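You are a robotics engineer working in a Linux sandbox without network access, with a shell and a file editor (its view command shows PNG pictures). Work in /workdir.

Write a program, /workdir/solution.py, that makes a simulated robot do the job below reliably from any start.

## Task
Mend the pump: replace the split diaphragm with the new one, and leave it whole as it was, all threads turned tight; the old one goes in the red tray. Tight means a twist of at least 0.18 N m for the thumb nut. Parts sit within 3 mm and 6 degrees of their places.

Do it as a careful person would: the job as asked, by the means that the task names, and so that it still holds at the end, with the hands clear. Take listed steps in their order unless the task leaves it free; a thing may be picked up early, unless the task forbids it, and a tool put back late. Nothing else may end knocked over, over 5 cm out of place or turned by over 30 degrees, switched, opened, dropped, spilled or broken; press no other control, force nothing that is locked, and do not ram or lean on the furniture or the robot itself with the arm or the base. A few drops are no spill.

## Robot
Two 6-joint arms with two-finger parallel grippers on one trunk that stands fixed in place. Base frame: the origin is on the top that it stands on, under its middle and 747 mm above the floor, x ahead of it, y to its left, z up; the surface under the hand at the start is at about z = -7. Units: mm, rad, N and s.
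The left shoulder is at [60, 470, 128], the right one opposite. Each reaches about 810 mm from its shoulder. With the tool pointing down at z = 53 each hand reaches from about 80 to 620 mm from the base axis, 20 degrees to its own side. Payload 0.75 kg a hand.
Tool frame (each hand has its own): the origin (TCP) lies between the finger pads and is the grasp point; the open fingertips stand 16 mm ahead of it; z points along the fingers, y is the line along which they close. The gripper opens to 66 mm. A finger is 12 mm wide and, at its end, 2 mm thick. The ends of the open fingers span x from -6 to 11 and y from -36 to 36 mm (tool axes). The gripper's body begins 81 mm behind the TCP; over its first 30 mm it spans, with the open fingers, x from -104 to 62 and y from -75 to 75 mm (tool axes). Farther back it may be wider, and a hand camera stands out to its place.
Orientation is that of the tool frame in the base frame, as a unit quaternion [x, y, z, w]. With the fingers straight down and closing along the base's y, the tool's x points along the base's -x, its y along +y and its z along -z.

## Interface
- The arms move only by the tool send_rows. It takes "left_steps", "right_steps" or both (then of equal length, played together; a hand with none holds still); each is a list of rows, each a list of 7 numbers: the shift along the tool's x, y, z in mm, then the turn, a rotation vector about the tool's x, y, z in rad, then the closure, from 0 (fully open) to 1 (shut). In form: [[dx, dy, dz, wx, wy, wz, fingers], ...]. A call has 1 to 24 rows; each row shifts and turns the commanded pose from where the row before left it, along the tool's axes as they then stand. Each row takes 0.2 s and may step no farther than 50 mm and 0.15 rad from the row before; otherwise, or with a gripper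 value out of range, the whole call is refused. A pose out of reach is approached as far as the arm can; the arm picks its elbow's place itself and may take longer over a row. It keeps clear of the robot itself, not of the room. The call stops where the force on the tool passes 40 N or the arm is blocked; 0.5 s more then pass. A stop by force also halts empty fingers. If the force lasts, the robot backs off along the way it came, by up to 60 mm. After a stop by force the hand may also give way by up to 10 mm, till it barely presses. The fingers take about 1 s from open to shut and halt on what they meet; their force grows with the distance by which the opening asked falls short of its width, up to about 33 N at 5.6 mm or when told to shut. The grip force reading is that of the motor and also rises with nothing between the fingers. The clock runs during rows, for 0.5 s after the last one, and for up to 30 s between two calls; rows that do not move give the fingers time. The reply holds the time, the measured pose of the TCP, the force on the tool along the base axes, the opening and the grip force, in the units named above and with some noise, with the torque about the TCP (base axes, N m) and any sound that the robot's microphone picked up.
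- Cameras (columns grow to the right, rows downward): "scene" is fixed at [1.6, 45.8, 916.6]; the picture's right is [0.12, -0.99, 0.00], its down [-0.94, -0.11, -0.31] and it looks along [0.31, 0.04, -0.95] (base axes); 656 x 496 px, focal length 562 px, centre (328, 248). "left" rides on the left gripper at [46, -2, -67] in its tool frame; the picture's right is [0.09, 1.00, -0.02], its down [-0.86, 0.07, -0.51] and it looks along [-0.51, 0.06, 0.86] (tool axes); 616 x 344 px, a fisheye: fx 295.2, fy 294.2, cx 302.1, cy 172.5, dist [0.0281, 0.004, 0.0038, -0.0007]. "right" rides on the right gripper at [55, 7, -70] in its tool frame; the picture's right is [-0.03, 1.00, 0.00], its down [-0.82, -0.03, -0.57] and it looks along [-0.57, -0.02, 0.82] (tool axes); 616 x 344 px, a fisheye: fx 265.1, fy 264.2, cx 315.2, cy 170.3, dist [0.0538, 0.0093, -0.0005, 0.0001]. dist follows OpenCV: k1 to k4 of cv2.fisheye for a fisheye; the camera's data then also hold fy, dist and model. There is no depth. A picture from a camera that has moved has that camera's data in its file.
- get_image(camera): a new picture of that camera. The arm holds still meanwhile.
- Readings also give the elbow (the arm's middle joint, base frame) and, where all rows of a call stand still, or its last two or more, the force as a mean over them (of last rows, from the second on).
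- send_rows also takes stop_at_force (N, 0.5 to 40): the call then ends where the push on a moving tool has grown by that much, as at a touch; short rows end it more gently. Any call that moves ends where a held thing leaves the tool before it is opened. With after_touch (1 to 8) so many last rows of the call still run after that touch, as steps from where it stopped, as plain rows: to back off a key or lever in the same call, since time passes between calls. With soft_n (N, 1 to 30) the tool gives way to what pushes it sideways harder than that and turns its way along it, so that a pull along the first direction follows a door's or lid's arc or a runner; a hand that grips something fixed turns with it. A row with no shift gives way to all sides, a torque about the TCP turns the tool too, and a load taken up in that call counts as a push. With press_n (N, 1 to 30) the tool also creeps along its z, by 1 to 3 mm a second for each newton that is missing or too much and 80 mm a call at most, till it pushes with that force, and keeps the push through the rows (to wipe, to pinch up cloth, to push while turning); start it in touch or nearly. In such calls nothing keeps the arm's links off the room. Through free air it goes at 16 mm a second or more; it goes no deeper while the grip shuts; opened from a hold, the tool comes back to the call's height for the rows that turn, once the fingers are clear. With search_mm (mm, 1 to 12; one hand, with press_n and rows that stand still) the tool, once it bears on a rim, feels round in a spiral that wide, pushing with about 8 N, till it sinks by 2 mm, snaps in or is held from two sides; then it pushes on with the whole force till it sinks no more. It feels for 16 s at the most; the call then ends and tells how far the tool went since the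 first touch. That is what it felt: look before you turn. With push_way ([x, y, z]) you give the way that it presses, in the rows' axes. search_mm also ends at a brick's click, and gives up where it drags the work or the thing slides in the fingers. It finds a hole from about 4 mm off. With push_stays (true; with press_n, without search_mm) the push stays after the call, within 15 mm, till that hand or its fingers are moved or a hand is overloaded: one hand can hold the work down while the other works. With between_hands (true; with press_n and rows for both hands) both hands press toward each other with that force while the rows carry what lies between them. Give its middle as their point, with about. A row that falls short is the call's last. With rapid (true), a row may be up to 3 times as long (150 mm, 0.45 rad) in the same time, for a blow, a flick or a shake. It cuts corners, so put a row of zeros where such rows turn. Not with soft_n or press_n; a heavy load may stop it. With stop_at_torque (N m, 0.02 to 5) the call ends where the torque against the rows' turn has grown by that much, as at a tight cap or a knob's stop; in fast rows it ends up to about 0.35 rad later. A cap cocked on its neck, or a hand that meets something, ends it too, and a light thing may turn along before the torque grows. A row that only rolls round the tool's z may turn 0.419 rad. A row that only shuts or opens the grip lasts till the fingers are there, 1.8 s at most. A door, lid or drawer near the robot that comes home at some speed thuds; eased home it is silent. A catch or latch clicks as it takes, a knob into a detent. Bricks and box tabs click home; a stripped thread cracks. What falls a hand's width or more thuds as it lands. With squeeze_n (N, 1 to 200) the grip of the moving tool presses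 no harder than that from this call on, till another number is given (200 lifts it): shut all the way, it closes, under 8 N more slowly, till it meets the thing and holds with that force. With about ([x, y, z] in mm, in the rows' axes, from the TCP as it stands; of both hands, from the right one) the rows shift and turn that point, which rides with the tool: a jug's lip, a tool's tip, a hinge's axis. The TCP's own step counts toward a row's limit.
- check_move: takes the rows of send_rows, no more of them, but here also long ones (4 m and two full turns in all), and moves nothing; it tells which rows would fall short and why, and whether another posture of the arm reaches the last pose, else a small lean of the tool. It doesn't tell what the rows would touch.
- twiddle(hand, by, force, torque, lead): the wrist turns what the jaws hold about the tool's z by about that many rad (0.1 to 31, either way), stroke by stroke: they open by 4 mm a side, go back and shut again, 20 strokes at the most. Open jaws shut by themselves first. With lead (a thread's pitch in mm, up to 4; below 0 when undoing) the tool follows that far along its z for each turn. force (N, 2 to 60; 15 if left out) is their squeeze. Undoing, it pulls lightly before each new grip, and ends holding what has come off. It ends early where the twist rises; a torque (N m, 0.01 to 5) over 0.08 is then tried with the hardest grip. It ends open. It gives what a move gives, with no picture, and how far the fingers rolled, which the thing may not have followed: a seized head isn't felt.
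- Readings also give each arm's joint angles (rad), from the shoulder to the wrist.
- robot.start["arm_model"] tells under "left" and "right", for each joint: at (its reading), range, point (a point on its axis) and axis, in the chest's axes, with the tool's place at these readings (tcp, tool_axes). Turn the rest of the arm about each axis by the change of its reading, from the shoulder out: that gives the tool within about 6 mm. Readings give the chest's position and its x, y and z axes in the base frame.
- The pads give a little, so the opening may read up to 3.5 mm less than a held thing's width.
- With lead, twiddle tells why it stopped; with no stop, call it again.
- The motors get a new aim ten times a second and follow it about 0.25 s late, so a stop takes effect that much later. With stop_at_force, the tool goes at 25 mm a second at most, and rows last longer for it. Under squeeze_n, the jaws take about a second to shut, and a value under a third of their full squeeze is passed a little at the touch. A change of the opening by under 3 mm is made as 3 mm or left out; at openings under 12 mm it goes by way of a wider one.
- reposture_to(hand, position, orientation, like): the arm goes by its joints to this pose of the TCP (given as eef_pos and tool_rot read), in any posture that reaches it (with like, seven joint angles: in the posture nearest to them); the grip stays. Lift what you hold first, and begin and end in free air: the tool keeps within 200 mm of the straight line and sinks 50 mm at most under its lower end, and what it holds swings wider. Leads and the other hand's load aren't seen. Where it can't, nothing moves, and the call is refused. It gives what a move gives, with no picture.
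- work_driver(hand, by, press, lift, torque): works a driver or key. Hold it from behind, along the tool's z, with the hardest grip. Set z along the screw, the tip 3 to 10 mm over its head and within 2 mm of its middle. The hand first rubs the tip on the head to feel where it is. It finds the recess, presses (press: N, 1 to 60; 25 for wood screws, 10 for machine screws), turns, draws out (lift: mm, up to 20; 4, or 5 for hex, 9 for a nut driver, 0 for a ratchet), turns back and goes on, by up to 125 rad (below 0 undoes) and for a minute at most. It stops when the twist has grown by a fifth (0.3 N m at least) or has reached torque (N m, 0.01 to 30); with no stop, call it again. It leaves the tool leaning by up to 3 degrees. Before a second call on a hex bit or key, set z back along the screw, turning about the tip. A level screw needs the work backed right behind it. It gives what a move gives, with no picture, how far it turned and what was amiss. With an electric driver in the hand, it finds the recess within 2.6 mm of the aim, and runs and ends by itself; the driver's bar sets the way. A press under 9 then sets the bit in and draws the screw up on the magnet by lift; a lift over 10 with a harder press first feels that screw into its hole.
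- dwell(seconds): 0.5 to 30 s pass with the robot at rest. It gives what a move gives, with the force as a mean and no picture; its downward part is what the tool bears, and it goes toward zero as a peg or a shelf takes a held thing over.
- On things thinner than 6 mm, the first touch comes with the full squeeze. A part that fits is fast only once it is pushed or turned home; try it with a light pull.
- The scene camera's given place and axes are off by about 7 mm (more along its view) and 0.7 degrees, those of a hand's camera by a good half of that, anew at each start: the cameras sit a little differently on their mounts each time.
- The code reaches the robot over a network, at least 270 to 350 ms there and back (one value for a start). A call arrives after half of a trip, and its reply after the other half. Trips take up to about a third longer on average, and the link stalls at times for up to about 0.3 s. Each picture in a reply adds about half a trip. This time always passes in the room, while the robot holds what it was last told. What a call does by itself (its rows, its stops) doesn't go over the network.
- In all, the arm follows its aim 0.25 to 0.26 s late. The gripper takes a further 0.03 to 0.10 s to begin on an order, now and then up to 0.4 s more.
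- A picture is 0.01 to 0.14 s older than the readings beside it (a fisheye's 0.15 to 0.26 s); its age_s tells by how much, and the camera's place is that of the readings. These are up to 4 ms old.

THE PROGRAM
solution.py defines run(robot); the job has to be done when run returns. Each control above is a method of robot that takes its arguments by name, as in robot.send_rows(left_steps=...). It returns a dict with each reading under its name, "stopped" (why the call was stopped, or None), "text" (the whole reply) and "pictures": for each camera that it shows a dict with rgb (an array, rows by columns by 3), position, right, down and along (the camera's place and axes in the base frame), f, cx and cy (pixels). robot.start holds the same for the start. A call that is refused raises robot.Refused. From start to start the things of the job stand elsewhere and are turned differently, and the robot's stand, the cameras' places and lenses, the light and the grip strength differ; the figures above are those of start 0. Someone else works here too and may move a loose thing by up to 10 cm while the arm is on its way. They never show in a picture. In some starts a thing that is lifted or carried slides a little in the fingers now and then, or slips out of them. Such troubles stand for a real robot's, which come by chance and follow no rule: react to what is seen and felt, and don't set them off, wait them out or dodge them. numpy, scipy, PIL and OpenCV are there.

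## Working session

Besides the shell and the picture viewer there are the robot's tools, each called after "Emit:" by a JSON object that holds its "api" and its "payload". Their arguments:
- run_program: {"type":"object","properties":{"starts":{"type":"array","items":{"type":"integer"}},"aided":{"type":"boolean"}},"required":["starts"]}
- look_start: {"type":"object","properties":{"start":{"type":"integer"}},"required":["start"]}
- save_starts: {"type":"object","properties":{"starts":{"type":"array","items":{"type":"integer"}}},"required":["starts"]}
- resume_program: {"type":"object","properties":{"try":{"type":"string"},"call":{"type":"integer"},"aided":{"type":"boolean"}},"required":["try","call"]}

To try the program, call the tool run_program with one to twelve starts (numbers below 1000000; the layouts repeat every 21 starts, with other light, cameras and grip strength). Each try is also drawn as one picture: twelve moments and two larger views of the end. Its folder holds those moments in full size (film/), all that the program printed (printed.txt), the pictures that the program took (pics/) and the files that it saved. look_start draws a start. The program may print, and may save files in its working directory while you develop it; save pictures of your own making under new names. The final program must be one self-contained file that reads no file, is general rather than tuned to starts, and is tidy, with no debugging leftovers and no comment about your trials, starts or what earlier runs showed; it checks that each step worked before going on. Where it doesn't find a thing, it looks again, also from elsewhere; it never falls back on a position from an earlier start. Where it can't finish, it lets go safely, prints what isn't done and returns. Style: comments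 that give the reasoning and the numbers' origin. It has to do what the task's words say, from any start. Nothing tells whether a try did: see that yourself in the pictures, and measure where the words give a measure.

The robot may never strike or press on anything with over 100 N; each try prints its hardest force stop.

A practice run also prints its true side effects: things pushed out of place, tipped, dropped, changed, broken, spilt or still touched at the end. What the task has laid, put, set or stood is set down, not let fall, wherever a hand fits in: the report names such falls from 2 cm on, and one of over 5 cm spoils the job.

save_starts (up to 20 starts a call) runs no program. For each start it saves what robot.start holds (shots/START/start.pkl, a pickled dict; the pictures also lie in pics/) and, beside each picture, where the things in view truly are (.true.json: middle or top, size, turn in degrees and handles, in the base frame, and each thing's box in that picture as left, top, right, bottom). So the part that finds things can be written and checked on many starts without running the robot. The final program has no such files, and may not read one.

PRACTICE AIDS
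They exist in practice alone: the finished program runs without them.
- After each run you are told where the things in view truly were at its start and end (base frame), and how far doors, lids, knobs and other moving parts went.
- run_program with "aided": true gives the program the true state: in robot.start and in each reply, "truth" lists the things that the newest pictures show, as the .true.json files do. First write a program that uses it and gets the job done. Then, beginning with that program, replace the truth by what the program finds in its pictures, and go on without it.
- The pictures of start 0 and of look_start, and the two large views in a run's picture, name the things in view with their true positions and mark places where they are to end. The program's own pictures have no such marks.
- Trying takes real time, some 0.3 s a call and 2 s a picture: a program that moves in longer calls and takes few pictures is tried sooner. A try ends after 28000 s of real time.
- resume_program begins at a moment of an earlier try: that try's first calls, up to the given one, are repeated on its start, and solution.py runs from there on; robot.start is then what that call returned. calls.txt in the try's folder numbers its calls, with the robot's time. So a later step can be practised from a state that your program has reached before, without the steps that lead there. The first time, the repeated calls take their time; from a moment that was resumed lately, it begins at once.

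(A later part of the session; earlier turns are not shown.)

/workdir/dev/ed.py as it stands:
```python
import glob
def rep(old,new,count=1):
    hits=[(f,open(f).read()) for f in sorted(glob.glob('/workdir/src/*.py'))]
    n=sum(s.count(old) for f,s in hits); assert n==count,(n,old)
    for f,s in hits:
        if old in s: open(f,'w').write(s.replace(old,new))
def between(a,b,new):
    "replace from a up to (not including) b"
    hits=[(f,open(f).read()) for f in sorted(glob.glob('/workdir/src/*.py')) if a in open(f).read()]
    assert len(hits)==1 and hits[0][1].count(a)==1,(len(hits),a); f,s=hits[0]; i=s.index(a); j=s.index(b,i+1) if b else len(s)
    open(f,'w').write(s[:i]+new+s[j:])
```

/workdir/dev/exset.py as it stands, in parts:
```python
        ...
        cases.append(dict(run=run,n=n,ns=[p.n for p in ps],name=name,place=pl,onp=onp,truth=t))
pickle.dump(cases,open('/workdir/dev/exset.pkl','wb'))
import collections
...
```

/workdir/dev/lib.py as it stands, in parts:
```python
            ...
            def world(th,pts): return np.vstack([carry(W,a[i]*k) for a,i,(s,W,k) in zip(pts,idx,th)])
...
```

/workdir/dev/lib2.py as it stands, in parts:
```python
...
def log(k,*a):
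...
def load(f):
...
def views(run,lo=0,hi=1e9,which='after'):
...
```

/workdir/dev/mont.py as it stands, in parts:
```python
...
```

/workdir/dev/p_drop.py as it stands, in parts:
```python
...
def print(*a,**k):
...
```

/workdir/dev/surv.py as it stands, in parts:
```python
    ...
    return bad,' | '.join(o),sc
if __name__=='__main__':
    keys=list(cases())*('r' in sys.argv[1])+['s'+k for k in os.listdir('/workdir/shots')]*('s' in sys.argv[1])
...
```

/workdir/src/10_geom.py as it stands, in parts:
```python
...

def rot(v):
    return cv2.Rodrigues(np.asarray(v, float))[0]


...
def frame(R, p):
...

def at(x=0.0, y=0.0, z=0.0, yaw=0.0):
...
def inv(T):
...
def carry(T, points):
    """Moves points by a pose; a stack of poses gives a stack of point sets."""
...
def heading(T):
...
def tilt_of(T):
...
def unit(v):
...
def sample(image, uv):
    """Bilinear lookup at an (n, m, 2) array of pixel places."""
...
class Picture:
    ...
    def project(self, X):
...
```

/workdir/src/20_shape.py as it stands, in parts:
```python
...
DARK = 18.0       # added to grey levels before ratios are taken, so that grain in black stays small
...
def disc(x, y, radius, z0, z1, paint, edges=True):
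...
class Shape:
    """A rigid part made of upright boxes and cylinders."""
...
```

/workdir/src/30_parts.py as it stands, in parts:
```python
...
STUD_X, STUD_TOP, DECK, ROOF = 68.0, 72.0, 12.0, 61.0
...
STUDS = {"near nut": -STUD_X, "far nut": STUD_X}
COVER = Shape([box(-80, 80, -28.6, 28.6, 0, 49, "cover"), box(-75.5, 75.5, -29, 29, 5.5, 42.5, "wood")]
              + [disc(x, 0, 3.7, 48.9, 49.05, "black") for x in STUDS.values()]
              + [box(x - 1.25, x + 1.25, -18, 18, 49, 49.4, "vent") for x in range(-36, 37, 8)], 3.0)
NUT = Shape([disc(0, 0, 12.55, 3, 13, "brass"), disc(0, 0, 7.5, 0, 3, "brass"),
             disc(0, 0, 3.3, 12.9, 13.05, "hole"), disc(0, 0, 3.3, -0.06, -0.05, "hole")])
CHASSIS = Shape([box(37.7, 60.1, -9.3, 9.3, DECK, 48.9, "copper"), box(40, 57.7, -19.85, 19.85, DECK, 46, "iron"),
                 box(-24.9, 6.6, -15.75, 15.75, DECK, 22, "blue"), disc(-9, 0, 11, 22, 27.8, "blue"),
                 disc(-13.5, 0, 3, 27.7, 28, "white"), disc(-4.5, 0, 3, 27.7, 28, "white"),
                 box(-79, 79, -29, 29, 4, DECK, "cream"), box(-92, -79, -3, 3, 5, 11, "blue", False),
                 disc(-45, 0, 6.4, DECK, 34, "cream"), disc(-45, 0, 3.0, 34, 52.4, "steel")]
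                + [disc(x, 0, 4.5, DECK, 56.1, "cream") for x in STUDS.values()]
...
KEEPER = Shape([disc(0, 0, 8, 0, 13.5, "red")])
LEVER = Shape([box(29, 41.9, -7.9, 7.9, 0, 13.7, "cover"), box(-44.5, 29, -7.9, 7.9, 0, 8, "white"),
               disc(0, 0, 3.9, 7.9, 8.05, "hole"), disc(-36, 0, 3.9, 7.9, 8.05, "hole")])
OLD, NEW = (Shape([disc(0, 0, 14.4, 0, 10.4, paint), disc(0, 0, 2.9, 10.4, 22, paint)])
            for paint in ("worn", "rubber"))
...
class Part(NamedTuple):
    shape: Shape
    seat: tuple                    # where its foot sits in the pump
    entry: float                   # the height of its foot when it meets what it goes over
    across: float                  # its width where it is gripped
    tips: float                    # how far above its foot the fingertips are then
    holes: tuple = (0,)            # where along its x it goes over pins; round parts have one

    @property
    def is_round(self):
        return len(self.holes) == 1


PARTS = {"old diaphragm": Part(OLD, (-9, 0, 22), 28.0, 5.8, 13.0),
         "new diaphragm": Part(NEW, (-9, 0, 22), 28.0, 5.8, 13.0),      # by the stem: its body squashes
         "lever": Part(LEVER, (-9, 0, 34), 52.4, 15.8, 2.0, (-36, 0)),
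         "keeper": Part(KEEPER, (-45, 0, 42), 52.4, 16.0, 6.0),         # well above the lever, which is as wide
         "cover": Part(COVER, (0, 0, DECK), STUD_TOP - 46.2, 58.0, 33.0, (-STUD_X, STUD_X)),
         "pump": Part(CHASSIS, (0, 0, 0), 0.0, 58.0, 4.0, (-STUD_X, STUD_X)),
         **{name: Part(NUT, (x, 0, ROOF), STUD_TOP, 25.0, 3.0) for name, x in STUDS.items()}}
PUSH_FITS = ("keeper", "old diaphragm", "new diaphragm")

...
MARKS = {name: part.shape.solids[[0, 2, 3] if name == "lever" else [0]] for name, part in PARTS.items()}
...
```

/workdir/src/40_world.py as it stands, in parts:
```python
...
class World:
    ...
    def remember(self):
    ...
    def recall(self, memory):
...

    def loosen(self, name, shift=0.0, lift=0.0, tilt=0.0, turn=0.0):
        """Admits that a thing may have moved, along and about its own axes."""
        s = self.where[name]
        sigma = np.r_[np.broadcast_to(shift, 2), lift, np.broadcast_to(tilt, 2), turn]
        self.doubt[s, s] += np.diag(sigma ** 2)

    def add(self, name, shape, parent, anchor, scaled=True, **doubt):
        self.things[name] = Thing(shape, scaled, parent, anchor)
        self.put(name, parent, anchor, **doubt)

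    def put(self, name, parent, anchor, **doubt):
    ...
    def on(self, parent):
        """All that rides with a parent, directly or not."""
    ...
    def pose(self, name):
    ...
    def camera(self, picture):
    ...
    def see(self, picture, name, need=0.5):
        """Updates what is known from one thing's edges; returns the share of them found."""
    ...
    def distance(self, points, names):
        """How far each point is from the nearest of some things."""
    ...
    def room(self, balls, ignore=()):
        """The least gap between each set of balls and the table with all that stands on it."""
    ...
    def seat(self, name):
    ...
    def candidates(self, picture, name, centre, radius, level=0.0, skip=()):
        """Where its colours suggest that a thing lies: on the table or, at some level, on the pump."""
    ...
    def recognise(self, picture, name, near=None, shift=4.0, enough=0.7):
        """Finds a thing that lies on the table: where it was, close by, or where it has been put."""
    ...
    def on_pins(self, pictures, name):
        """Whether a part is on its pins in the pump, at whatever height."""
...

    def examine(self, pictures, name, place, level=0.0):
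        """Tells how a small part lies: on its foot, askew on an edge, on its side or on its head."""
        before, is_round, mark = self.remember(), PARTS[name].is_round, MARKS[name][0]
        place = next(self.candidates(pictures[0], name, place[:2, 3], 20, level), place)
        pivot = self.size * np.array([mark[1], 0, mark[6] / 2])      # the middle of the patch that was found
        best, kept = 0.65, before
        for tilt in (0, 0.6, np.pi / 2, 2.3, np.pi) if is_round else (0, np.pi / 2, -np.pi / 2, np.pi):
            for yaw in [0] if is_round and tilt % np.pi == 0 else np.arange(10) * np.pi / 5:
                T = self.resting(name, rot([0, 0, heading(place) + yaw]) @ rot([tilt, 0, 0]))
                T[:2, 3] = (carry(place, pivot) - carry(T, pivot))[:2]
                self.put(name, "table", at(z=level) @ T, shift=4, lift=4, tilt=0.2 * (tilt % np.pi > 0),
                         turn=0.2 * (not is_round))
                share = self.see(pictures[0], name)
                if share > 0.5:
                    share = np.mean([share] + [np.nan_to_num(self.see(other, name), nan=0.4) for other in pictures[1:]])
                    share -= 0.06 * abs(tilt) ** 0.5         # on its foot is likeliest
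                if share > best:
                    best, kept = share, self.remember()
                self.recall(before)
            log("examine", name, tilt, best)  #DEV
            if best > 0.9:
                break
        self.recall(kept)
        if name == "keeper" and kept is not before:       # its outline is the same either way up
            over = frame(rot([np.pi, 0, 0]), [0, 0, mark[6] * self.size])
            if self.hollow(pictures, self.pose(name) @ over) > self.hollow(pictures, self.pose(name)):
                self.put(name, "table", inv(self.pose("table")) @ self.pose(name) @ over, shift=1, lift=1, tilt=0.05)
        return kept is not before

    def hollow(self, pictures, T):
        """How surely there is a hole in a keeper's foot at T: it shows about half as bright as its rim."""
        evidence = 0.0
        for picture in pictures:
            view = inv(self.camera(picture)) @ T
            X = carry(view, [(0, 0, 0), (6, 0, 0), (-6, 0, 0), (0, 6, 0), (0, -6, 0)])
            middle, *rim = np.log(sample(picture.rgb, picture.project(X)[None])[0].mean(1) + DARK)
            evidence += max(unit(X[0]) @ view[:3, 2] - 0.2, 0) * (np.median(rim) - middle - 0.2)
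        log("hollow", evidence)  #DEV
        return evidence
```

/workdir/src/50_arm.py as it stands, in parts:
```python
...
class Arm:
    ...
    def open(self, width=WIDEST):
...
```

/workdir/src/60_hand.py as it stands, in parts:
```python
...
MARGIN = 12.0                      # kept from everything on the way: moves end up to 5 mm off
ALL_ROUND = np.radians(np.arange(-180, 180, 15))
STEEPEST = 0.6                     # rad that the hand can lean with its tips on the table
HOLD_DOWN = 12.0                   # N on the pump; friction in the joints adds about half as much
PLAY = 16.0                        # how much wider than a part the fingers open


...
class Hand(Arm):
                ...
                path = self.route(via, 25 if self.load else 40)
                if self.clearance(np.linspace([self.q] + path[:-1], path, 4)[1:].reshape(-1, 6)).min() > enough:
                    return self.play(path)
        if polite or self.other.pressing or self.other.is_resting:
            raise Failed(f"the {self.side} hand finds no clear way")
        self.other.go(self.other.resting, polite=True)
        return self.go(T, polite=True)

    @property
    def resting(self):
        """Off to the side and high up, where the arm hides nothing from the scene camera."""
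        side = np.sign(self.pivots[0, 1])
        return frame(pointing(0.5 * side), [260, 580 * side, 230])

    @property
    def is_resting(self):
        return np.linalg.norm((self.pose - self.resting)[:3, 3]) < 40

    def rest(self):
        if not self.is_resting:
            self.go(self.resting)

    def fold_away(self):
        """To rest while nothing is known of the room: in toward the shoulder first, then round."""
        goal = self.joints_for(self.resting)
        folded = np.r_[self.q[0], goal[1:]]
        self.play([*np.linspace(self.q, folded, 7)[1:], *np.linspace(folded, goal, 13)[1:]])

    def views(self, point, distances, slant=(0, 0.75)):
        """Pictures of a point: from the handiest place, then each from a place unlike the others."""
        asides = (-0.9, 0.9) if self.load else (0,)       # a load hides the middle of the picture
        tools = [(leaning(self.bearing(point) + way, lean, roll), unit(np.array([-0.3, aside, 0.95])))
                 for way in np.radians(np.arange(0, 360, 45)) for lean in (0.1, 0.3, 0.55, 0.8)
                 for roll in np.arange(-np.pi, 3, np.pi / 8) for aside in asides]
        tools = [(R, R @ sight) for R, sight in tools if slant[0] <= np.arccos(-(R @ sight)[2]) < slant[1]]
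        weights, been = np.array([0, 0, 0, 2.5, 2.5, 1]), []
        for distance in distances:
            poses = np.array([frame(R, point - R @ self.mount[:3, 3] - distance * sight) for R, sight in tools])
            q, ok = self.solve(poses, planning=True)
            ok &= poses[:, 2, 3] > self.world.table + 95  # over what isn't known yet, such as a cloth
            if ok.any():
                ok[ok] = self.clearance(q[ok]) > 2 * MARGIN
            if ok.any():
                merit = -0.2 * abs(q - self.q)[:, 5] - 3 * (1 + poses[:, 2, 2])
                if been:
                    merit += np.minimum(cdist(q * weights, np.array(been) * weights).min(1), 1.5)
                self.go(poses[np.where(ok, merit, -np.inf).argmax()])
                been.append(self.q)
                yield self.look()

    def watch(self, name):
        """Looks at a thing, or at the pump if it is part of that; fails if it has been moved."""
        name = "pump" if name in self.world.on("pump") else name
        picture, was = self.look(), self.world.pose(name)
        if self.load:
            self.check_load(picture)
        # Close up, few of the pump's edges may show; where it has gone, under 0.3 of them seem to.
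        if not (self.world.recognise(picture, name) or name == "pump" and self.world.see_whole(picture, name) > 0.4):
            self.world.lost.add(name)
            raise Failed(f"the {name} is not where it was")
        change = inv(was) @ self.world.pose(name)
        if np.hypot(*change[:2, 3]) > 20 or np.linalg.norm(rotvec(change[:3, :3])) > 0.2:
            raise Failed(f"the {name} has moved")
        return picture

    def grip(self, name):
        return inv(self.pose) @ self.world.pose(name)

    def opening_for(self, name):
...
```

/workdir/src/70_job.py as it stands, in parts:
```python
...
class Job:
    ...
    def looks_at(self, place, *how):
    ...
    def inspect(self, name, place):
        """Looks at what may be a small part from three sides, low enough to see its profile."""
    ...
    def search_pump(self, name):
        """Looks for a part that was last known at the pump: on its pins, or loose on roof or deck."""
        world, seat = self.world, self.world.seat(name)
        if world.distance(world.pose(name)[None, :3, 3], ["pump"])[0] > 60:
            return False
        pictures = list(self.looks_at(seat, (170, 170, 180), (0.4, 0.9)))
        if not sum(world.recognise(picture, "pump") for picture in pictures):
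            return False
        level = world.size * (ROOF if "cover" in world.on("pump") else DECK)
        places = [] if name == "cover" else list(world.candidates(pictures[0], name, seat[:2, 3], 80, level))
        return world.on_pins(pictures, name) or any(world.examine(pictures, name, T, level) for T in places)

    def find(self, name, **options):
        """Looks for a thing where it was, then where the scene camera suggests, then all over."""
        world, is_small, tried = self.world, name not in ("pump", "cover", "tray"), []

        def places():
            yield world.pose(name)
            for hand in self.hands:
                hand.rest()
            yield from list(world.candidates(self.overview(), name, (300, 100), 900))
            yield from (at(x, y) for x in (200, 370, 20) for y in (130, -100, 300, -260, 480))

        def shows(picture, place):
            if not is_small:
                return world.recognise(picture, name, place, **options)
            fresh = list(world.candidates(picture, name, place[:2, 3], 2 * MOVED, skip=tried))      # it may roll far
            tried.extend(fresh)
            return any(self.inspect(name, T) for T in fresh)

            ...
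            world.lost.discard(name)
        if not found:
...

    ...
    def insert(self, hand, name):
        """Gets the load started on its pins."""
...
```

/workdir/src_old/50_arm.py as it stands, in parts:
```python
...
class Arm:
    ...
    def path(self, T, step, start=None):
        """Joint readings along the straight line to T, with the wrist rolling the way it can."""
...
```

```bash
cd /workdir && cp -r src bak/src_058 && python3 - <<'E'
import sys; sys.path.insert(0,'dev')
from ed import *
between("    def loosen(self, name,","    def add(self",'''    def loosen(self, name, shift=0.0, lift=0.0, tilt=0.0, turn=0.0, axes=np.eye(3)):
        """Admits that a thing may have moved, along and about its own axes or others given in these."""
        s = self.where[name]
        root = np.kron(np.eye(2), axes) * np.r_[np.broadcast_to(shift, 2), lift, np.broadcast_to(tilt, 2), turn]
        self.doubt[s, s] += root @ root.T

''')
between("    def examine(self",None,'''    def examine(self, pictures, name, place, level=0.0):
        """Tells how a small part lies: in one of the ways it can on bare table, or else on or against something."""
        before, part, mark = self.remember(), PARTS[name], MARKS[name][0]
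        place = next(self.candidates(pictures[0], name, place[:2, 3], 20, level), place)
        pivot = self.size * np.array([mark[1], 0, mark[6] / 2])      # the middle of the patch that was found
        best, kept = 0.6, before
        for propped, tilts in enumerate((part.rests, part.rests + (35, 145) * part.is_round)):
            for tilt in np.radians(tilts):
                for yaw in (0, np.pi) if not part.is_round else ALL_ROUND[::2] if tilt % np.pi else [0]:
                    T = self.resting(name, rot([0, 0, heading(place) + yaw]) @ rot([tilt, 0, 0]))
                    T[:2, 3] = (carry(place, pivot) - carry(T, pivot))[:2]
                    self.put(name, "table", at(z=level) @ T, shift=4, lift=4 if propped else 0.7,
                             tilt=0.15 if propped else 0.02, turn=0.2, axes=T[:3, :3].T)
                    if self.see(pictures[0], name) > 0.5:    # a single picture fits too easily to count
                        share = np.mean([np.nan_to_num(self.see(picture, name), nan=0.4) for picture in pictures[::-1]])
                        share -= 0.08 * propped + 0.03 * (tilt != 0)
                        points = carry(self.pose(name), part.shape.points() * self.size)
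                        if share > best and self.room(np.pad(points, ((0, 0), (0, 1)))[None], [name]) > -2.5:
                            best, kept = share, self.remember()
                    self.recall(before)
                log("examine", name, tilt + 10 * propped, best)  #DEV
            if best > 0.92:
                break
        self.recall(kept)
        if name in PUSH_FITS and kept is not before:      # their outline is much the same either way up
            over = frame(rot([np.pi, 0, 0]), [0, 0, mark[6] * self.size])
            if self.hollow(pictures, self.pose(name) @ over, mark[3]) > self.hollow(pictures, self.pose(name), mark[3]):
                self.put(name, "table", inv(self.pose("table")) @ self.pose(name) @ over, shift=1, lift=1, tilt=0.05)
        return kept is not before

    def hollow(self, pictures, T, radius):
        """How surely there is a hole in a round foot at T: it shows about half as bright as its rim."""
        evidence, ring = 0.0, radius * np.c_[np.cos(ALL_ROUND), np.sin(ALL_ROUND), 0 * ALL_ROUND]
        for picture in pictures:
            view = inv(self.camera(picture)) @ T
            uv = np.array([picture.project(carry(view, part * ring)) for part in (0.25, 0.85)])
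            middle, rim = np.median(np.log(sample(picture.rgb, uv).mean(2) + DARK), 1)
            evidence += max(unit(view[:3, 3]) @ view[:3, 2] - 0.2, 0) * (rim - middle - 0.2)
        log("hollow", evidence)  #DEV
        return evidence

''')
rep("ALL_ROUND = np.radians(np.arange(-180, 180, 15))\n","")
rep("\ndef rot(v):","\nALL_ROUND = np.radians(np.arange(-180, 180, 15))\n\n\ndef rot(v):")
rep("    holes: tuple = (0,) ","    rests: tuple                   # the rolls about its x, in degrees, at which it can lie on a table\n    holes: tuple = (0,) ")
between('PARTS = {"old','PUSH_FITS =','''PARTS = {"old diaphragm": Part(OLD, (-9, 0, 22), 28.0, 5.8, 13.0, (0, 90, 135)),      # by the stem,
         "new diaphragm": Part(NEW, (-9, 0, 22), 28.0, 5.8, 13.0, (0, 90, 135)),      # for the cup squashes
         "lever": Part(LEVER, (-9, 0, 34), 52.4, 15.8, 2.0, (0, 90, -90, 180), (-36, 0)),
         "keeper": Part(KEEPER, (-45, 0, 42), 52.4, 16.0, 6.0, (0, 90, 180)),         # well above the lever
         "cover": Part(COVER, (0, 0, DECK), STUD_TOP - 46.2, 58.0, 33.0, (0,), (-STUD_X, STUD_X)),
         "pump": Part(CHASSIS, (0, 0, 0), 0.0, 58.0, 4.0, (0,), (-STUD_X, STUD_X)),
         **{name: Part(NUT, (x, 0, ROOF), STUD_TOP, 25.0, 3.0, (0, 90, 180)) for name, x in STUDS.items()}}
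''')
E
cd dev; cat > exrun.py <<'E'
from lib2 import *
import lib2
C=pickle.load(open('/workdir/dev/exset.pkl','rb')); seen={}; S=[]
for c in C:
    k=(c['run'],c['name'],c['truth'] and c['truth']['tilt']); seen[k]=seen.get(k,0)+1
    if seen[k]<=(3 if c['truth'] else 4): S.append(c)
S.sort(key=lambda c:(c['name'].split()[-1],c['name'],c['truth']['tilt'] if c['truth'] else -1))
def one(c):
    V=views(c['run'],c['ns'][0],c['n'],'before'); ps=[V[n] for n in c['ns']]; w=ps[-1].w; name=c['name']; out=[]
    def lg(k,*a):
        if k in('examine','hollow'): out.append((k,a))
    lib2.log=lg; level=0
    if c['onp']:
        for p in ps: w.recognise(p,'pump')
        level=w.size*(ROOF if 'cover' in w.on('pump') else DECK)
    t0=time.time(); ok=w.examine(ps,name,at(*c['place'][:2],0,c['place'][2]),level); T=w.pose(name); so=PARTS[name].shape.solids; t=c['truth']
    m=carry(T,w.size*np.array([((so[:,1]-so[:,3]).min()+(so[:,1]+so[:,3]).max())/2,0,so[:,6].max()/2]))
    b=[(a[1],a[2]) for k,a in out if k=='examine']; b=[f"{np.degrees(x-10*(x>5)):.0f}{'p'*int(x>5)}:{y:.2f}" for i,(x,y) in enumerate(b) if y>(b[i-1][1] if i else .6)]
    good=(ok and t and abs(np.degrees(tilt_of(T))-t['tilt'])<12 and np.linalg.norm((m-t['centre'])[:2])<14) or (not ok and not t)
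    dirs=np.array([unit(w.camera(p)[:3,3]-m) for p in ps])
    return ' '.join(map(str,['  ' if good else 'XX',c['run'].replace('start',''),c['n'],name[:8],'L' if level else '',t and t['tilt'],'->',f"{np.degrees(tilt_of(T)):.0f}" if ok else None,f"dz {(m-t['centre'])[2]:.0f}" if ok and t else '',*b,*[f'h{a[0]:.2f}' for k,a in out if k=='hollow'],f'div {cdist(dirs,dirs).max():.1f}']))
if __name__=='__main__':
    from multiprocessing import Pool
    S=[c for c in S if eval(sys.argv[1])] if len(sys.argv)>1 else S
    for r in Pool(2).imap(one,S): print(r.replace('0.','.'),flush=True)
E
OMP_NUM_THREADS=1 OPENBLAS_NUM_THREADS=1 python3 exrun.py > /tmp/ex.txt 2>&1; cat /tmp/ex.txt
```

```text
   058_454 402 new diap L None -> None  div .5
   058_454 427 new diap L None -> None  div .7
   058_454 427 new diap L None -> None  div .7
   045_22 69 new diap  0 -> 0 dz -6 0:.97 h-.15 h.00 div 1.2
   045_3 49 new diap  0 -> 0 dz -1 0:1.00 h-.38 h.00 div 1.1
   045_5 70 new diap  0 -> 1 dz 0 0:.79 135:.83 0p:.90 h-.02 h.00 div 1.1
   045_8 70 new diap  0 -> 0 dz -6 0:.98 h-.03 h.00 div .8
   045_9 51 new diap  0 -> 0 dz -3 0:.99 h-.15 h.00 div 1.1
   047_12 50 new diap  0 -> 1 dz -3 0:.97 h-.00 h.00 div 1.1
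   047_22 70 new diap  0 -> 0 dz -5 0:.96 h-.10 h.00 div 1.2
XX 050_21 52 new diap  0 -> 180 dz -11 0:.99 h.05 h.00 div 1.0
   050_22 69 new diap  0 -> 0 dz -2 0:1.00 h-.15 h.00 div 1.2
   050_33 51 new diap  0 -> 0 dz -4 0:.99 h-.17 h.00 div 1.1
   050_9 53 new diap  0 -> 0 dz -3 0:.98 h-.15 h.00 div 1.1
XX 052_21 52 new diap  0 -> 180 dz -11 0:1.00 h.05 h.00 div 1.0
   054_205 51 new diap  0 -> 0 dz -0 0:.98 h-.14 h.00 div 1.1
   054_205 353 new diap  0 -> 1 dz -1 0:1.00 h-.10 h.00 div 1.1
   054_213 51 new diap  0 -> 0 dz -0 0:.99 h-.22 h.00 div 1.1
   054_217 53 new diap  0 -> 0 dz 1 0:1.00 h-.35 h.00 div 1.1
   054_218 72 new diap  0 -> 0 dz -2 0:.98 h-.17 h.00 div 1.1
   054_34 52 new diap  0 -> 1 dz -2 135:.84 0p:.89 h-.16 h.00 div 1.1
   054_35 51 new diap  0 -> 0 dz -3 0:.99 h-.14 h.00 div 1.1
   054_38 52 new diap  0 -> 0 dz -1 0:1.00 h-.32 h.00 div 1.1
   054_40 52 new diap  0 -> 0 dz -1 0:.99 h-.28 h.00 div 1.0
   056_205 351 new diap  0 -> 0 dz -1 0:.99 h-.12 h.00 div 1.1
   057_420 50 new diap  0 -> 0 dz -0 0:.99 h-.06 h.00 div 1.1
   057_421 71 new diap  0 -> 1 dz -3 0:.99 h-.17 h.00 div 1.0
   057_423 52 new diap  0 -> 0 dz -1 0:1.00 h-.19 h.00 div 1.1
XX 057_425 71 new diap  0 -> 179 dz -12 0:.75 135:.85 0p:.89 h.09 h.00 div 1.1
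   057_427 52 new diap  0 -> 0 dz 2 0:.99 h-.02 h.00 div 1.1
   057_428 72 new diap  0 -> 0 dz -2 0:.98 h-.25 h.00 div 1.0
   057_429 52 new diap  0 -> 0 dz -3 0:.99 h-.02 h.00 div 1.1
   057_434 52 new diap  0 -> 0 dz -2 0:.99 h-.26 h.00 div 1.0
   057_439 50 new diap  0 -> 0 dz -2 0:.99 h-.25 h.00 div 1.0
   058_441 51 new diap  0 -> 0 dz 1 0:.99 h-.08 h.00 div 1.1
   058_444 51 new diap  0 -> 1 dz -1 0:1.00 h-.50 h.00 div 1.1
   058_446 70 new diap  0 -> 0 dz -3 0:.97 h-.30 h.00 div 1.1
   058_448 50 new diap  0 -> 0 dz 1 0:1.00 h-.01 h.00 div 1.1
   058_450 50 new diap  0 -> 0 dz -4 0:.98 h-.13 h.00 div 1.1
   058_453 65 new diap  0 -> 0 dz -3 0:.99 h-.23 h.00 div 1.2
   058_453 504 new diap  0 -> 0 dz -2 0:1.00 h-.34 h.00 div 1.0
   058_454 51 new diap  0 -> 0 dz -1 0:.78 135:.83 0p:.90 h-.07 h.00 div 1.1
   045_4 50 new diap  36 -> 36 dz -0 35p:.84 h-.05 h.00 div 1.1
   057_424 52 new diap  36 -> 36 dz 0 35p:.86 h-.06 h.00 div 1.0
   058_445 52 new diap  36 -> 36 dz -0 35p:.82 h-.05 h.00 div 1.1
   058_454 386 new diap  134 -> 134 dz -1 135:.95 h.00 h.10 div 1.0
   058_454 408 new diap  134 -> 133 dz -1 135:.96 h.00 h.14 div 1.1
   058_454 433 new diap  134 -> 135 dz -1 135:.94 h.00 h.13 div 1.0
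   058_450 384 old diap L None -> None  div .5
   058_450 384 old diap L None -> None  div .5
   058_450 398 old diap L None -> None  div .5
   058_450 410 old diap L None -> None  div .5
XX 050_33 473 old diap  0 -> 179 dz -13 0:1.02 h.01 h.00 div 1.0
   050_33 487 old diap  0 -> 0 dz -1 0:1.17 h-.06 h.00 div 1.1
   050_9 376 old diap  0 -> 0 dz -1 0:1.38 h-.16 h.00 div .9
   050_9 391 old diap  0 -> 0 dz -0 0:1.34 h-.12 h.00 div 1.0
XX 058_444 348 old diap L 70 -> 45 dz 1 0:.85 135:.97 h.00 h-.19 div .5
XX 058_444 359 old diap L 70 -> 45 dz 2 90:.86 135:.99 h.00 h-.02 div .6
XX 058_444 370 old diap L 70 -> 45 dz 2 90:.90 135:.96 h.00 h-.05 div .6
XX 058_445 447 old diap L 134 -> None  div .5
XX 058_445 459 old diap L 134 -> None  div .5
XX 058_445 469 old diap L 134 -> None  div .5
XX 058_446 437 old diap L 134 -> 33 dz 14 90:.61 135:.68 90p:.70 135p:.72 35p:.72 145p:.76 h.00 h-.14 div .6
XX 058_446 452 old diap L 134 -> 149 dz 8 90:.61 135:.68 35p:.74 h.51 h.00 div .5
XX 058_446 467 old diap L 134 -> 155 dz 0 135:.72 135p:.75 35p:.87 h.59 h.00 div .5
   058_445 372 old diap L 135 -> 135 dz 2 135:.75 h.00 h.11 div .7
XX 058_445 383 old diap L 135 -> 1 dz 3 0:.61 h-.28 h.00 div .5
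XX 058_445 397 old diap L 135 -> None  div .5
XX 058_446 399 old diap L 135 -> 179 dz 2 0:1.07 h.67 h.00 div .5
XX 058_446 416 old diap L 135 -> 149 dz 9 90:.60 135:.70 0p:.74 135p:.79 145p:.79 h.00 h.54 div .5
   054_35 549 keeper  None -> None  div .5
   058_453 373 keeper L None -> None  div .4
   056_205 450 keeper  0 -> 1 dz -1 0:1.00 h-.60 h.00 div 1.0
XX 058_448 392 keeper L 0 -> None  div .7
   058_448 406 keeper  0 -> 1 dz 0 0:.81 h-.56 h.00 div .9
XX 058_448 1010 keeper L 0 -> None  div .5
   058_453 387 keeper  0 -> 0 dz -1 0:1.00 h-.49 h.00 div 1.0
   058_453 600 keeper  0 -> 1 dz -1 0:1.00 h-.50 h.00 div 1.0
   054_35 501 keeper L 90 -> 87 dz -3 90p:.78 h-.11 h.00 div .6
   056_205 423 keeper  90 -> 90 dz 1 90:.89 h.04 h-.06 div 1.1
   058_450 318 keeper  180 -> 180 dz 1 0:1.00 h1.94 h.00 div 1.0
   058_444 308 lever L None -> None  div .5
   058_444 308 lever L None -> None  div .5
   058_448 546 lever  None -> None  div .3
XX 058_448 554 lever  None -> 179  0:.80 180:.92 div .9
XX 058_448 583 lever  None -> 180  180:.91 div 1.0
   058_448 611 lever  None -> None  div 1.0
   058_450 343 lever L None -> None  div .5
   058_453 412 lever  0 -> 0 dz -1 0:.99 div .9
XX 058_444 308 lever L 90 -> None  div .5
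   058_445 330 lever L 90 -> 89 dz 1 90:.81 div .4
   058_448 620 lever  175 -> 179 dz 3 0:.71 -90:.76 180:.80 div 1.1
   058_448 627 lever  175 -> 179 dz 3 0:.64 90:.67 180:.86 div .6
   058_448 653 lever  175 -> 179 dz 4 90:.63 180:.82 div .9
   056_205 701 far nut  0 -> 0 dz -0 0:.96 div 1.1
   057_420 757 far nut  0 -> 1 dz 0 0:.92 div .9
   058_441 307 far nut  0 -> 0 dz 2 0:.98 div .7
   058_453 917 far nut  0 -> 0 dz -1 0:.98 div 1.0
   058_450 229 far nut L 42 -> 42 dz 0 35p:.86 div .5
   057_421 650 far nut  180 -> 179 dz 0 0:.90 180:.94 div 1.0
   057_421 667 far nut  180 -> 179 dz 1 0:.87 180:.92 div 1.1
   057_421 684 far nut  180 -> 179 dz 1 0:.89 180:.93 div 1.1
   047_12 316 near nut  None -> None  div .3
   047_12 322 near nut  None -> None  div .2
   047_12 328 near nut  None -> None  div .3
   047_12 336 near nut  None -> None  div .4
   047_22 259 near nut  None -> None  div 1.3
   047_22 271 near nut  None -> None  div .2
   047_22 277 near nut  None -> None  div .2
   047_22 283 near nut  None -> None  div .3
   057_429 201 near nut  None -> None  div .8
   057_429 211 near nut  None -> None  div .4
   057_429 217 near nut  None -> None  div .5
   057_429 223 near nut  None -> None  div .2
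   058_450 137 near nut L None -> None  div .5
   058_450 137 near nut L None -> None  div .5
   056_205 540 near nut  0 -> 0 dz -0 0:.95 div .9
   056_205 565 near nut  0 -> 0 dz -0 0:.95 div .9
   058_453 716 near nut  0 -> 1 dz -2 0:.96 div 1.0
   058_448 168 near nut L 25 -> 26 dz 2 0p:.69 35p:.81 div .5
   058_450 143 near nut  136 -> 137 dz -1 0:.62 35p:.64 145p:.74 div .7
```

```bash
cd /workdir && cat src/00_head.py && python3 - <<'E'
import sys; sys.path.insert(0,'dev')
from ed import *
between("    def examine(self",None,'''    @property
    def top_of_pump(self):
        return self.size * (ROOF if "cover" in self.on("pump") else DECK)

    def ways_to_lie(self, picture, name, place, tilts):
        """Poses of a small part, at some tilts, that put it where a picture shows its colour."""
        mark, at_pump = MARKS[name][0], self.distance(place[None, :3, 3], ["pump"])[0] < 20
        pivot = self.size * np.array([mark[1], 0, mark[6] / 2])
        for level in [0] + [self.top_of_pump] * int(at_pump):
            patch = next(self.candidates(picture, name, place[:2, 3], 20, level), place)
            for tilt in np.radians(tilts):
                for yaw in (0, np.pi) if not PARTS[name].is_round else ALL_ROUND[::2] if tilt % np.pi else [0]:
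                    T = at(z=level) @ self.resting(name, rot([0, 0, heading(patch) + yaw]) @ rot([tilt, 0, 0]))
                    yield at(*(carry(patch, pivot) - carry(T, pivot))[:2]) @ T

    def examine(self, pictures, name, place):
        """Tells how a small part lies: in one of the ways it can on the flat, or else propped up by something."""
        before, part = self.remember(), PARTS[name]
        best, kept = 0.62, before
        for propped, tilts in enumerate((part.rests, part.rests + (35, 145) * part.is_round)):
            for T in self.ways_to_lie(pictures[0], name, place, tilts):
                on_board = name == "new diaphragm" and tilt_of(T) < 0.1
                self.put(name, "table", T, shift=4, lift=4 if propped or on_board else 0.7,
                         tilt=0.15 if propped else 0.02 * (not on_board), turn=0.2, axes=T[:3, :3].T)
                if self.see(pictures[0], name) > 0.5:        # by itself a picture fits too easily to count
                    share = np.mean([np.nan_to_num(self.see(picture, name), nan=0.4) for picture in pictures[::-1]])
                    share -= 0.08 * propped + 0.03 * (tilt_of(T) > 0.1)      # the plainest is the likeliest
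                    points = carry(self.pose(name), part.shape.points() * self.size)
                    if share > best and -2.5 < self.room(np.pad(points, ((0, 0), (0, 1)))[None], [name]) < 12:
                        best, kept = share, self.remember()
                        log("examine", name, tilt_of(T) + 10 * propped, best)  #DEV
                self.recall(before)
            if best > 0.92:
                break
        self.recall(kept)
        if name == "keeper" and kept is not before:       # its outline is the same either way up
            over = frame(rot([np.pi, 0, 0]), [0, 0, MARKS[name][0][6] * self.size])
            if self.hollow(pictures, self.pose(name) @ over) > self.hollow(pictures, self.pose(name)):
                self.put(name, "table", inv(self.pose("table")) @ self.pose(name) @ over, shift=1, lift=1, tilt=0.05)
        return kept is not before

    def hollow(self, pictures, T):
        """How surely there is a hole in a keeper's foot at T: it shows about half as bright as its rim."""
        evidence = 0.0
        for picture in pictures:
            view = inv(self.camera(picture)) @ T
            X = carry(view, [(0, 0, 0), (6, 0, 0), (-6, 0, 0), (0, 6, 0), (0, -6, 0)])
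            middle, *rim = np.log(sample(picture.rgb, picture.project(X)[None])[0].mean(1) + DARK)
            evidence += max(unit(X[0]) @ view[:3, 2] - 0.2, 0) * (np.median(rim) - middle - 0.2)
        log("hollow", evidence)  #DEV
        return evidence

''')
between("OLD, NEW = ","TRAY =",'''OLD, NEW = (Shape([disc(0, 0, 14.4, 0, 10.4, paint), disc(0, 0, 2.9, 10.4, 22, paint), disc(0, 0, 11, -0.06, -0.05, inside)])
            for paint, inside in (("worn", "cover"), ("rubber", "black")))
''')
between("        pictures = list(self.looks_at(seat, (170","    def find(self",'''        pictures = list(self.looks_at(seat, (170, 170, 180), (0.4, 0.9)))
        if not sum(world.recognise(picture, "pump") for picture in pictures):
            return False
        places = [] if name == "cover" else list(world.candidates(pictures[0], name, seat[:2, 3], 80, world.top_of_pump))
        return world.on_pins(pictures, name) or any(self.inspect(name, T) for T in places)

''')
E
cd dev; sed -i "s/0,c\['place'\]\[2\]),level)/0,c['place'][2]))/" exrun.py; OMP_NUM_THREADS=1 OPENBLAS_NUM_THREADS=1 python3 exrun.py > /tmp/ex.txt 2>&1; grep -v "None -> None" /tmp/ex.txt | grep -vE "^   .* 0 -> [01] dz -?[01] 0:(1|.9)"; grep -c . /tmp/ex.txt
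```

```text
from functools import partial
from typing import NamedTuple

import cv2
import numpy as np
from scipy.spatial.distance import cdist
from scipy.spatial.transform import Rotation

   045_22 69 new diap  0 -> 0 dz -6 0:.97 div 1.2
   045_8 70 new diap  0 -> 0 dz -4 0:.99 div .8
   047_22 70 new diap  0 -> 0 dz -5 0:.96 div 1.2
   050_22 69 new diap  0 -> 0 dz -2 0:1.00 div 1.2
   050_33 51 new diap  0 -> 0 dz -2 0:.99 div 1.1
   054_34 52 new diap  0 -> 0 dz -2 0:.97 div 1.1
   054_35 51 new diap  0 -> 0 dz -3 0:.99 div 1.1
XX 054_40 52 new diap  0 -> None  div 1.1
   057_421 71 new diap  0 -> 0 dz -3 0:.98 div 1.0
   057_425 71 new diap  0 -> 0 dz -2 0:.97 div 1.1
   057_434 52 new diap  0 -> 0 dz -2 0:.99 div 1.0
XX 057_439 50 new diap  0 -> None  div 1.0
   058_450 50 new diap  0 -> 0 dz -2 0:.98 div 1.1
   058_453 65 new diap  0 -> 0 dz -2 0:1.00 div 1.2
   058_453 504 new diap  0 -> 0 dz -3 0:1.00 div 1.0
   045_4 50 new diap  36 -> 36 dz -0 35p:.84 35p:.84 div 1.1
   057_424 52 new diap  36 -> 36 dz 0 35p:.86 div 1.0
   058_445 52 new diap  36 -> 36 dz -0 35p:.82 35p:.82 div 1.1
XX 058_454 386 new diap  134 -> 46 dz 6 0:.80 135:.83 35p:.85 div 1.1
   058_454 408 new diap  134 -> 134 dz -2 135:.77 135:.77 div 1.1
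XX 058_454 433 new diap  134 -> 44 dz 6 0:.79 35p:.83 div 1.0
   058_444 348 old diap L 70 -> 71 dz -1 0:.85 90p:1.21 div .5
XX 058_444 359 old diap L 70 -> 43 dz 3 90:.71 135p:.80 35p:.95 35p:.96 div .6
XX 058_444 370 old diap L 70 -> 46 dz 2 135p:.78 35p:.89 35p:.99 div .6
XX 058_445 447 old diap L 134 -> None  div .5
XX 058_445 459 old diap L 134 -> None  div .5
XX 058_445 469 old diap L 134 -> None  div .5
   058_446 437 old diap L 134 -> 136 dz 1 0:.72 135:1.06 div .5
   058_446 452 old diap L 134 -> 136 dz 1 0:.65 90:.69 135:1.05 div .5
   058_446 467 old diap L 134 -> 136 dz 1 0:.67 135:1.00 div .5
   058_445 372 old diap L 135 -> 134 dz 1 135:.72 135p:.75 div .7
XX 058_445 383 old diap L 135 -> None  div .5
XX 058_445 397 old diap L 135 -> None  div .5
XX 058_446 399 old diap L 135 -> 1 dz 13 0:.63 90:.84 135:.85 135:1.01 0:1.07 div .5
   058_446 416 old diap L 135 -> 136 dz 2 0:.66 135:.96 div .5
   058_448 392 keeper L 0 -> 0 dz 1 0:.75 h-.49 h.00 div .7
   058_448 406 keeper  0 -> 1 dz 0 0:.81 h-.47 h.00 div .9
XX 058_448 1010 keeper L 0 -> None  div .5
   054_35 501 keeper L 90 -> 89 dz -3 90:.65 90:.87 90:.88 h-.11 h.00 div .6
   056_205 423 keeper  90 -> 90 dz 1 90:.89 90:.89 90:.89 h.07 h-.08 div 1.1
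   058_450 318 keeper  180 -> 180 dz 1 0:1.00 h2.05 h.00 div 1.0
XX 058_444 308 lever L None -> 89  0:.64 90:.96 div .4
XX 058_448 554 lever  None -> 179  0:.80 180:.92 div .9
XX 058_448 583 lever  None -> 180  180:.91 div 1.0
XX 058_444 308 lever L 90 -> None  div .5
   058_445 330 lever L 90 -> 89 dz 1 90:.81 div .4
   058_448 620 lever  175 -> 179 dz 3 0:.71 90:.76 180:.80 div 1.1
   058_448 627 lever  175 -> 179 dz 3 0:.64 90:.67 180:.86 div .6
   058_448 653 lever  175 -> 179 dz 4 90:.63 180:.82 div .9
   058_441 307 far nut  0 -> 0 dz 2 0:.98 div .7
   058_450 229 far nut L 42 -> 42 dz 0 35p:.84 35p:.85 35p:.86 div .5
   057_421 650 far nut  180 -> 179 dz 0 0:.90 180:.94 div 1.0
   057_421 667 far nut  180 -> 179 dz 1 0:.87 180:.92 div 1.1
   057_421 684 far nut  180 -> 179 dz 1 0:.89 180:.93 div 1.1
   058_453 716 near nut  0 -> 1 dz -2 0:.96 div 1.0
   058_448 168 near nut L 25 -> 26 dz 2 0p:.69 35p:.80 35p:.81 35p:.81 div .5
   058_450 143 near nut  136 -> 137 dz -1 0:.62 35p:.63 35p:.64 145p:.74 div .7
121
```

```bash
cd /workdir && python3 - <<'E'
import sys; sys.path.insert(0,'dev')
from ed import *
between("    def ways_to_lie(self","    def examine(",'''    def ways_to_lie(self, picture, name, place, tilts):
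        """Poses of a small part, on the table or the pump, that put it where a picture shows its colour."""
        mark = MARKS[name][0]
        pivot = self.size * np.array([mark[1], 0, mark[6] / 2])
        for level in (0, self.top_of_pump):
            patch = next(self.candidates(picture, name, place[:2, 3], 20, level), place)
            if not level or self.distance(np.array([[*patch[:2, 3], self.table + 8]]), ["pump"]) < 0:
                for tilt in np.radians(tilts):
                    for yaw in (0, np.pi) if not PARTS[name].is_round else ALL_ROUND[::2] if tilt % np.pi else [0]:
                        T = at(z=level) @ self.resting(name, rot([0, 0, heading(patch) + yaw]) @ rot([tilt, 0, 0]))
                        yield at(*(carry(patch, pivot) - carry(T, pivot))[:2]) @ T

''')
rep("if share > best and -2.5 < self.room(np.pad(points, ((0, 0), (0, 1)))[None], [name]) < 12:",'if share > best and self.distance(points, ["pump", "cover", "tray"]).min() > -2.5:')
between("OLD, NEW = ","TRAY =",'''NEW = Shape([disc(0, 0, 14.4, 0, 10.4, "rubber"), disc(0, 0, 2.9, 10.4, 22, "rubber")])
OLD = Shape([disc(0, 0, 14.4, 0, 10.4, "worn"), disc(0, 0, 2.9, 10.4, 22, "worn"), disc(0, 0, 11, -0.06, -0.05, "cover")])
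''')
E
cd dev; OMP_NUM_THREADS=1 OPENBLAS_NUM_THREADS=1 python3 exrun.py > /tmp/ex.txt 2>&1; grep  "XX\| 13[45] " /tmp/ex.txt
```

```text
   058_454 386 new diap  134 -> 134 dz -1 0:.81 135:.95 div 1.0
   058_454 408 new diap  134 -> 133 dz -1 135:.96 135:.96 div 1.1
   058_454 433 new diap  134 -> 135 dz -1 0:.79 135:.94 div 1.0
XX 058_444 359 old diap L 70 -> 43 dz 3 90:.71 135p:.80 35p:.95 35p:.96 div .6
XX 058_444 370 old diap L 70 -> 46 dz 2 135p:.78 35p:.89 35p:.99 div .6
XX 058_445 447 old diap L 134 -> None  div .5
XX 058_445 459 old diap L 134 -> None  div .5
XX 058_445 469 old diap L 134 -> 4 dz -16 0p:.65 div .4
   058_446 437 old diap L 134 -> 136 dz 1 0:.72 135:1.06 div .5
   058_446 452 old diap L 134 -> 136 dz 1 0:.65 90:.69 135:1.05 div .5
   058_446 467 old diap L 134 -> 136 dz 1 0:.67 135:1.00 div .5
   058_445 372 old diap L 135 -> 134 dz 1 135:.72 135p:.75 div .7
XX 058_445 383 old diap L 135 -> None  div .5
XX 058_445 397 old diap L 135 -> None  div .5
   058_446 399 old diap L 135 -> 137 dz 0 0:.63 90:.84 135:.85 135:1.01 div .5
   058_446 416 old diap L 135 -> 136 dz 2 0:.66 135:.96 div .5
XX 058_444 308 lever L None -> 89  0:.64 90:.96 div .4
XX 058_448 554 lever  None -> 179  0:.80 180:.92 div .9
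XX 058_448 583 lever  None -> 180  180:.91 div 1.0
XX 058_444 308 lever L 90 -> None  div .5
```

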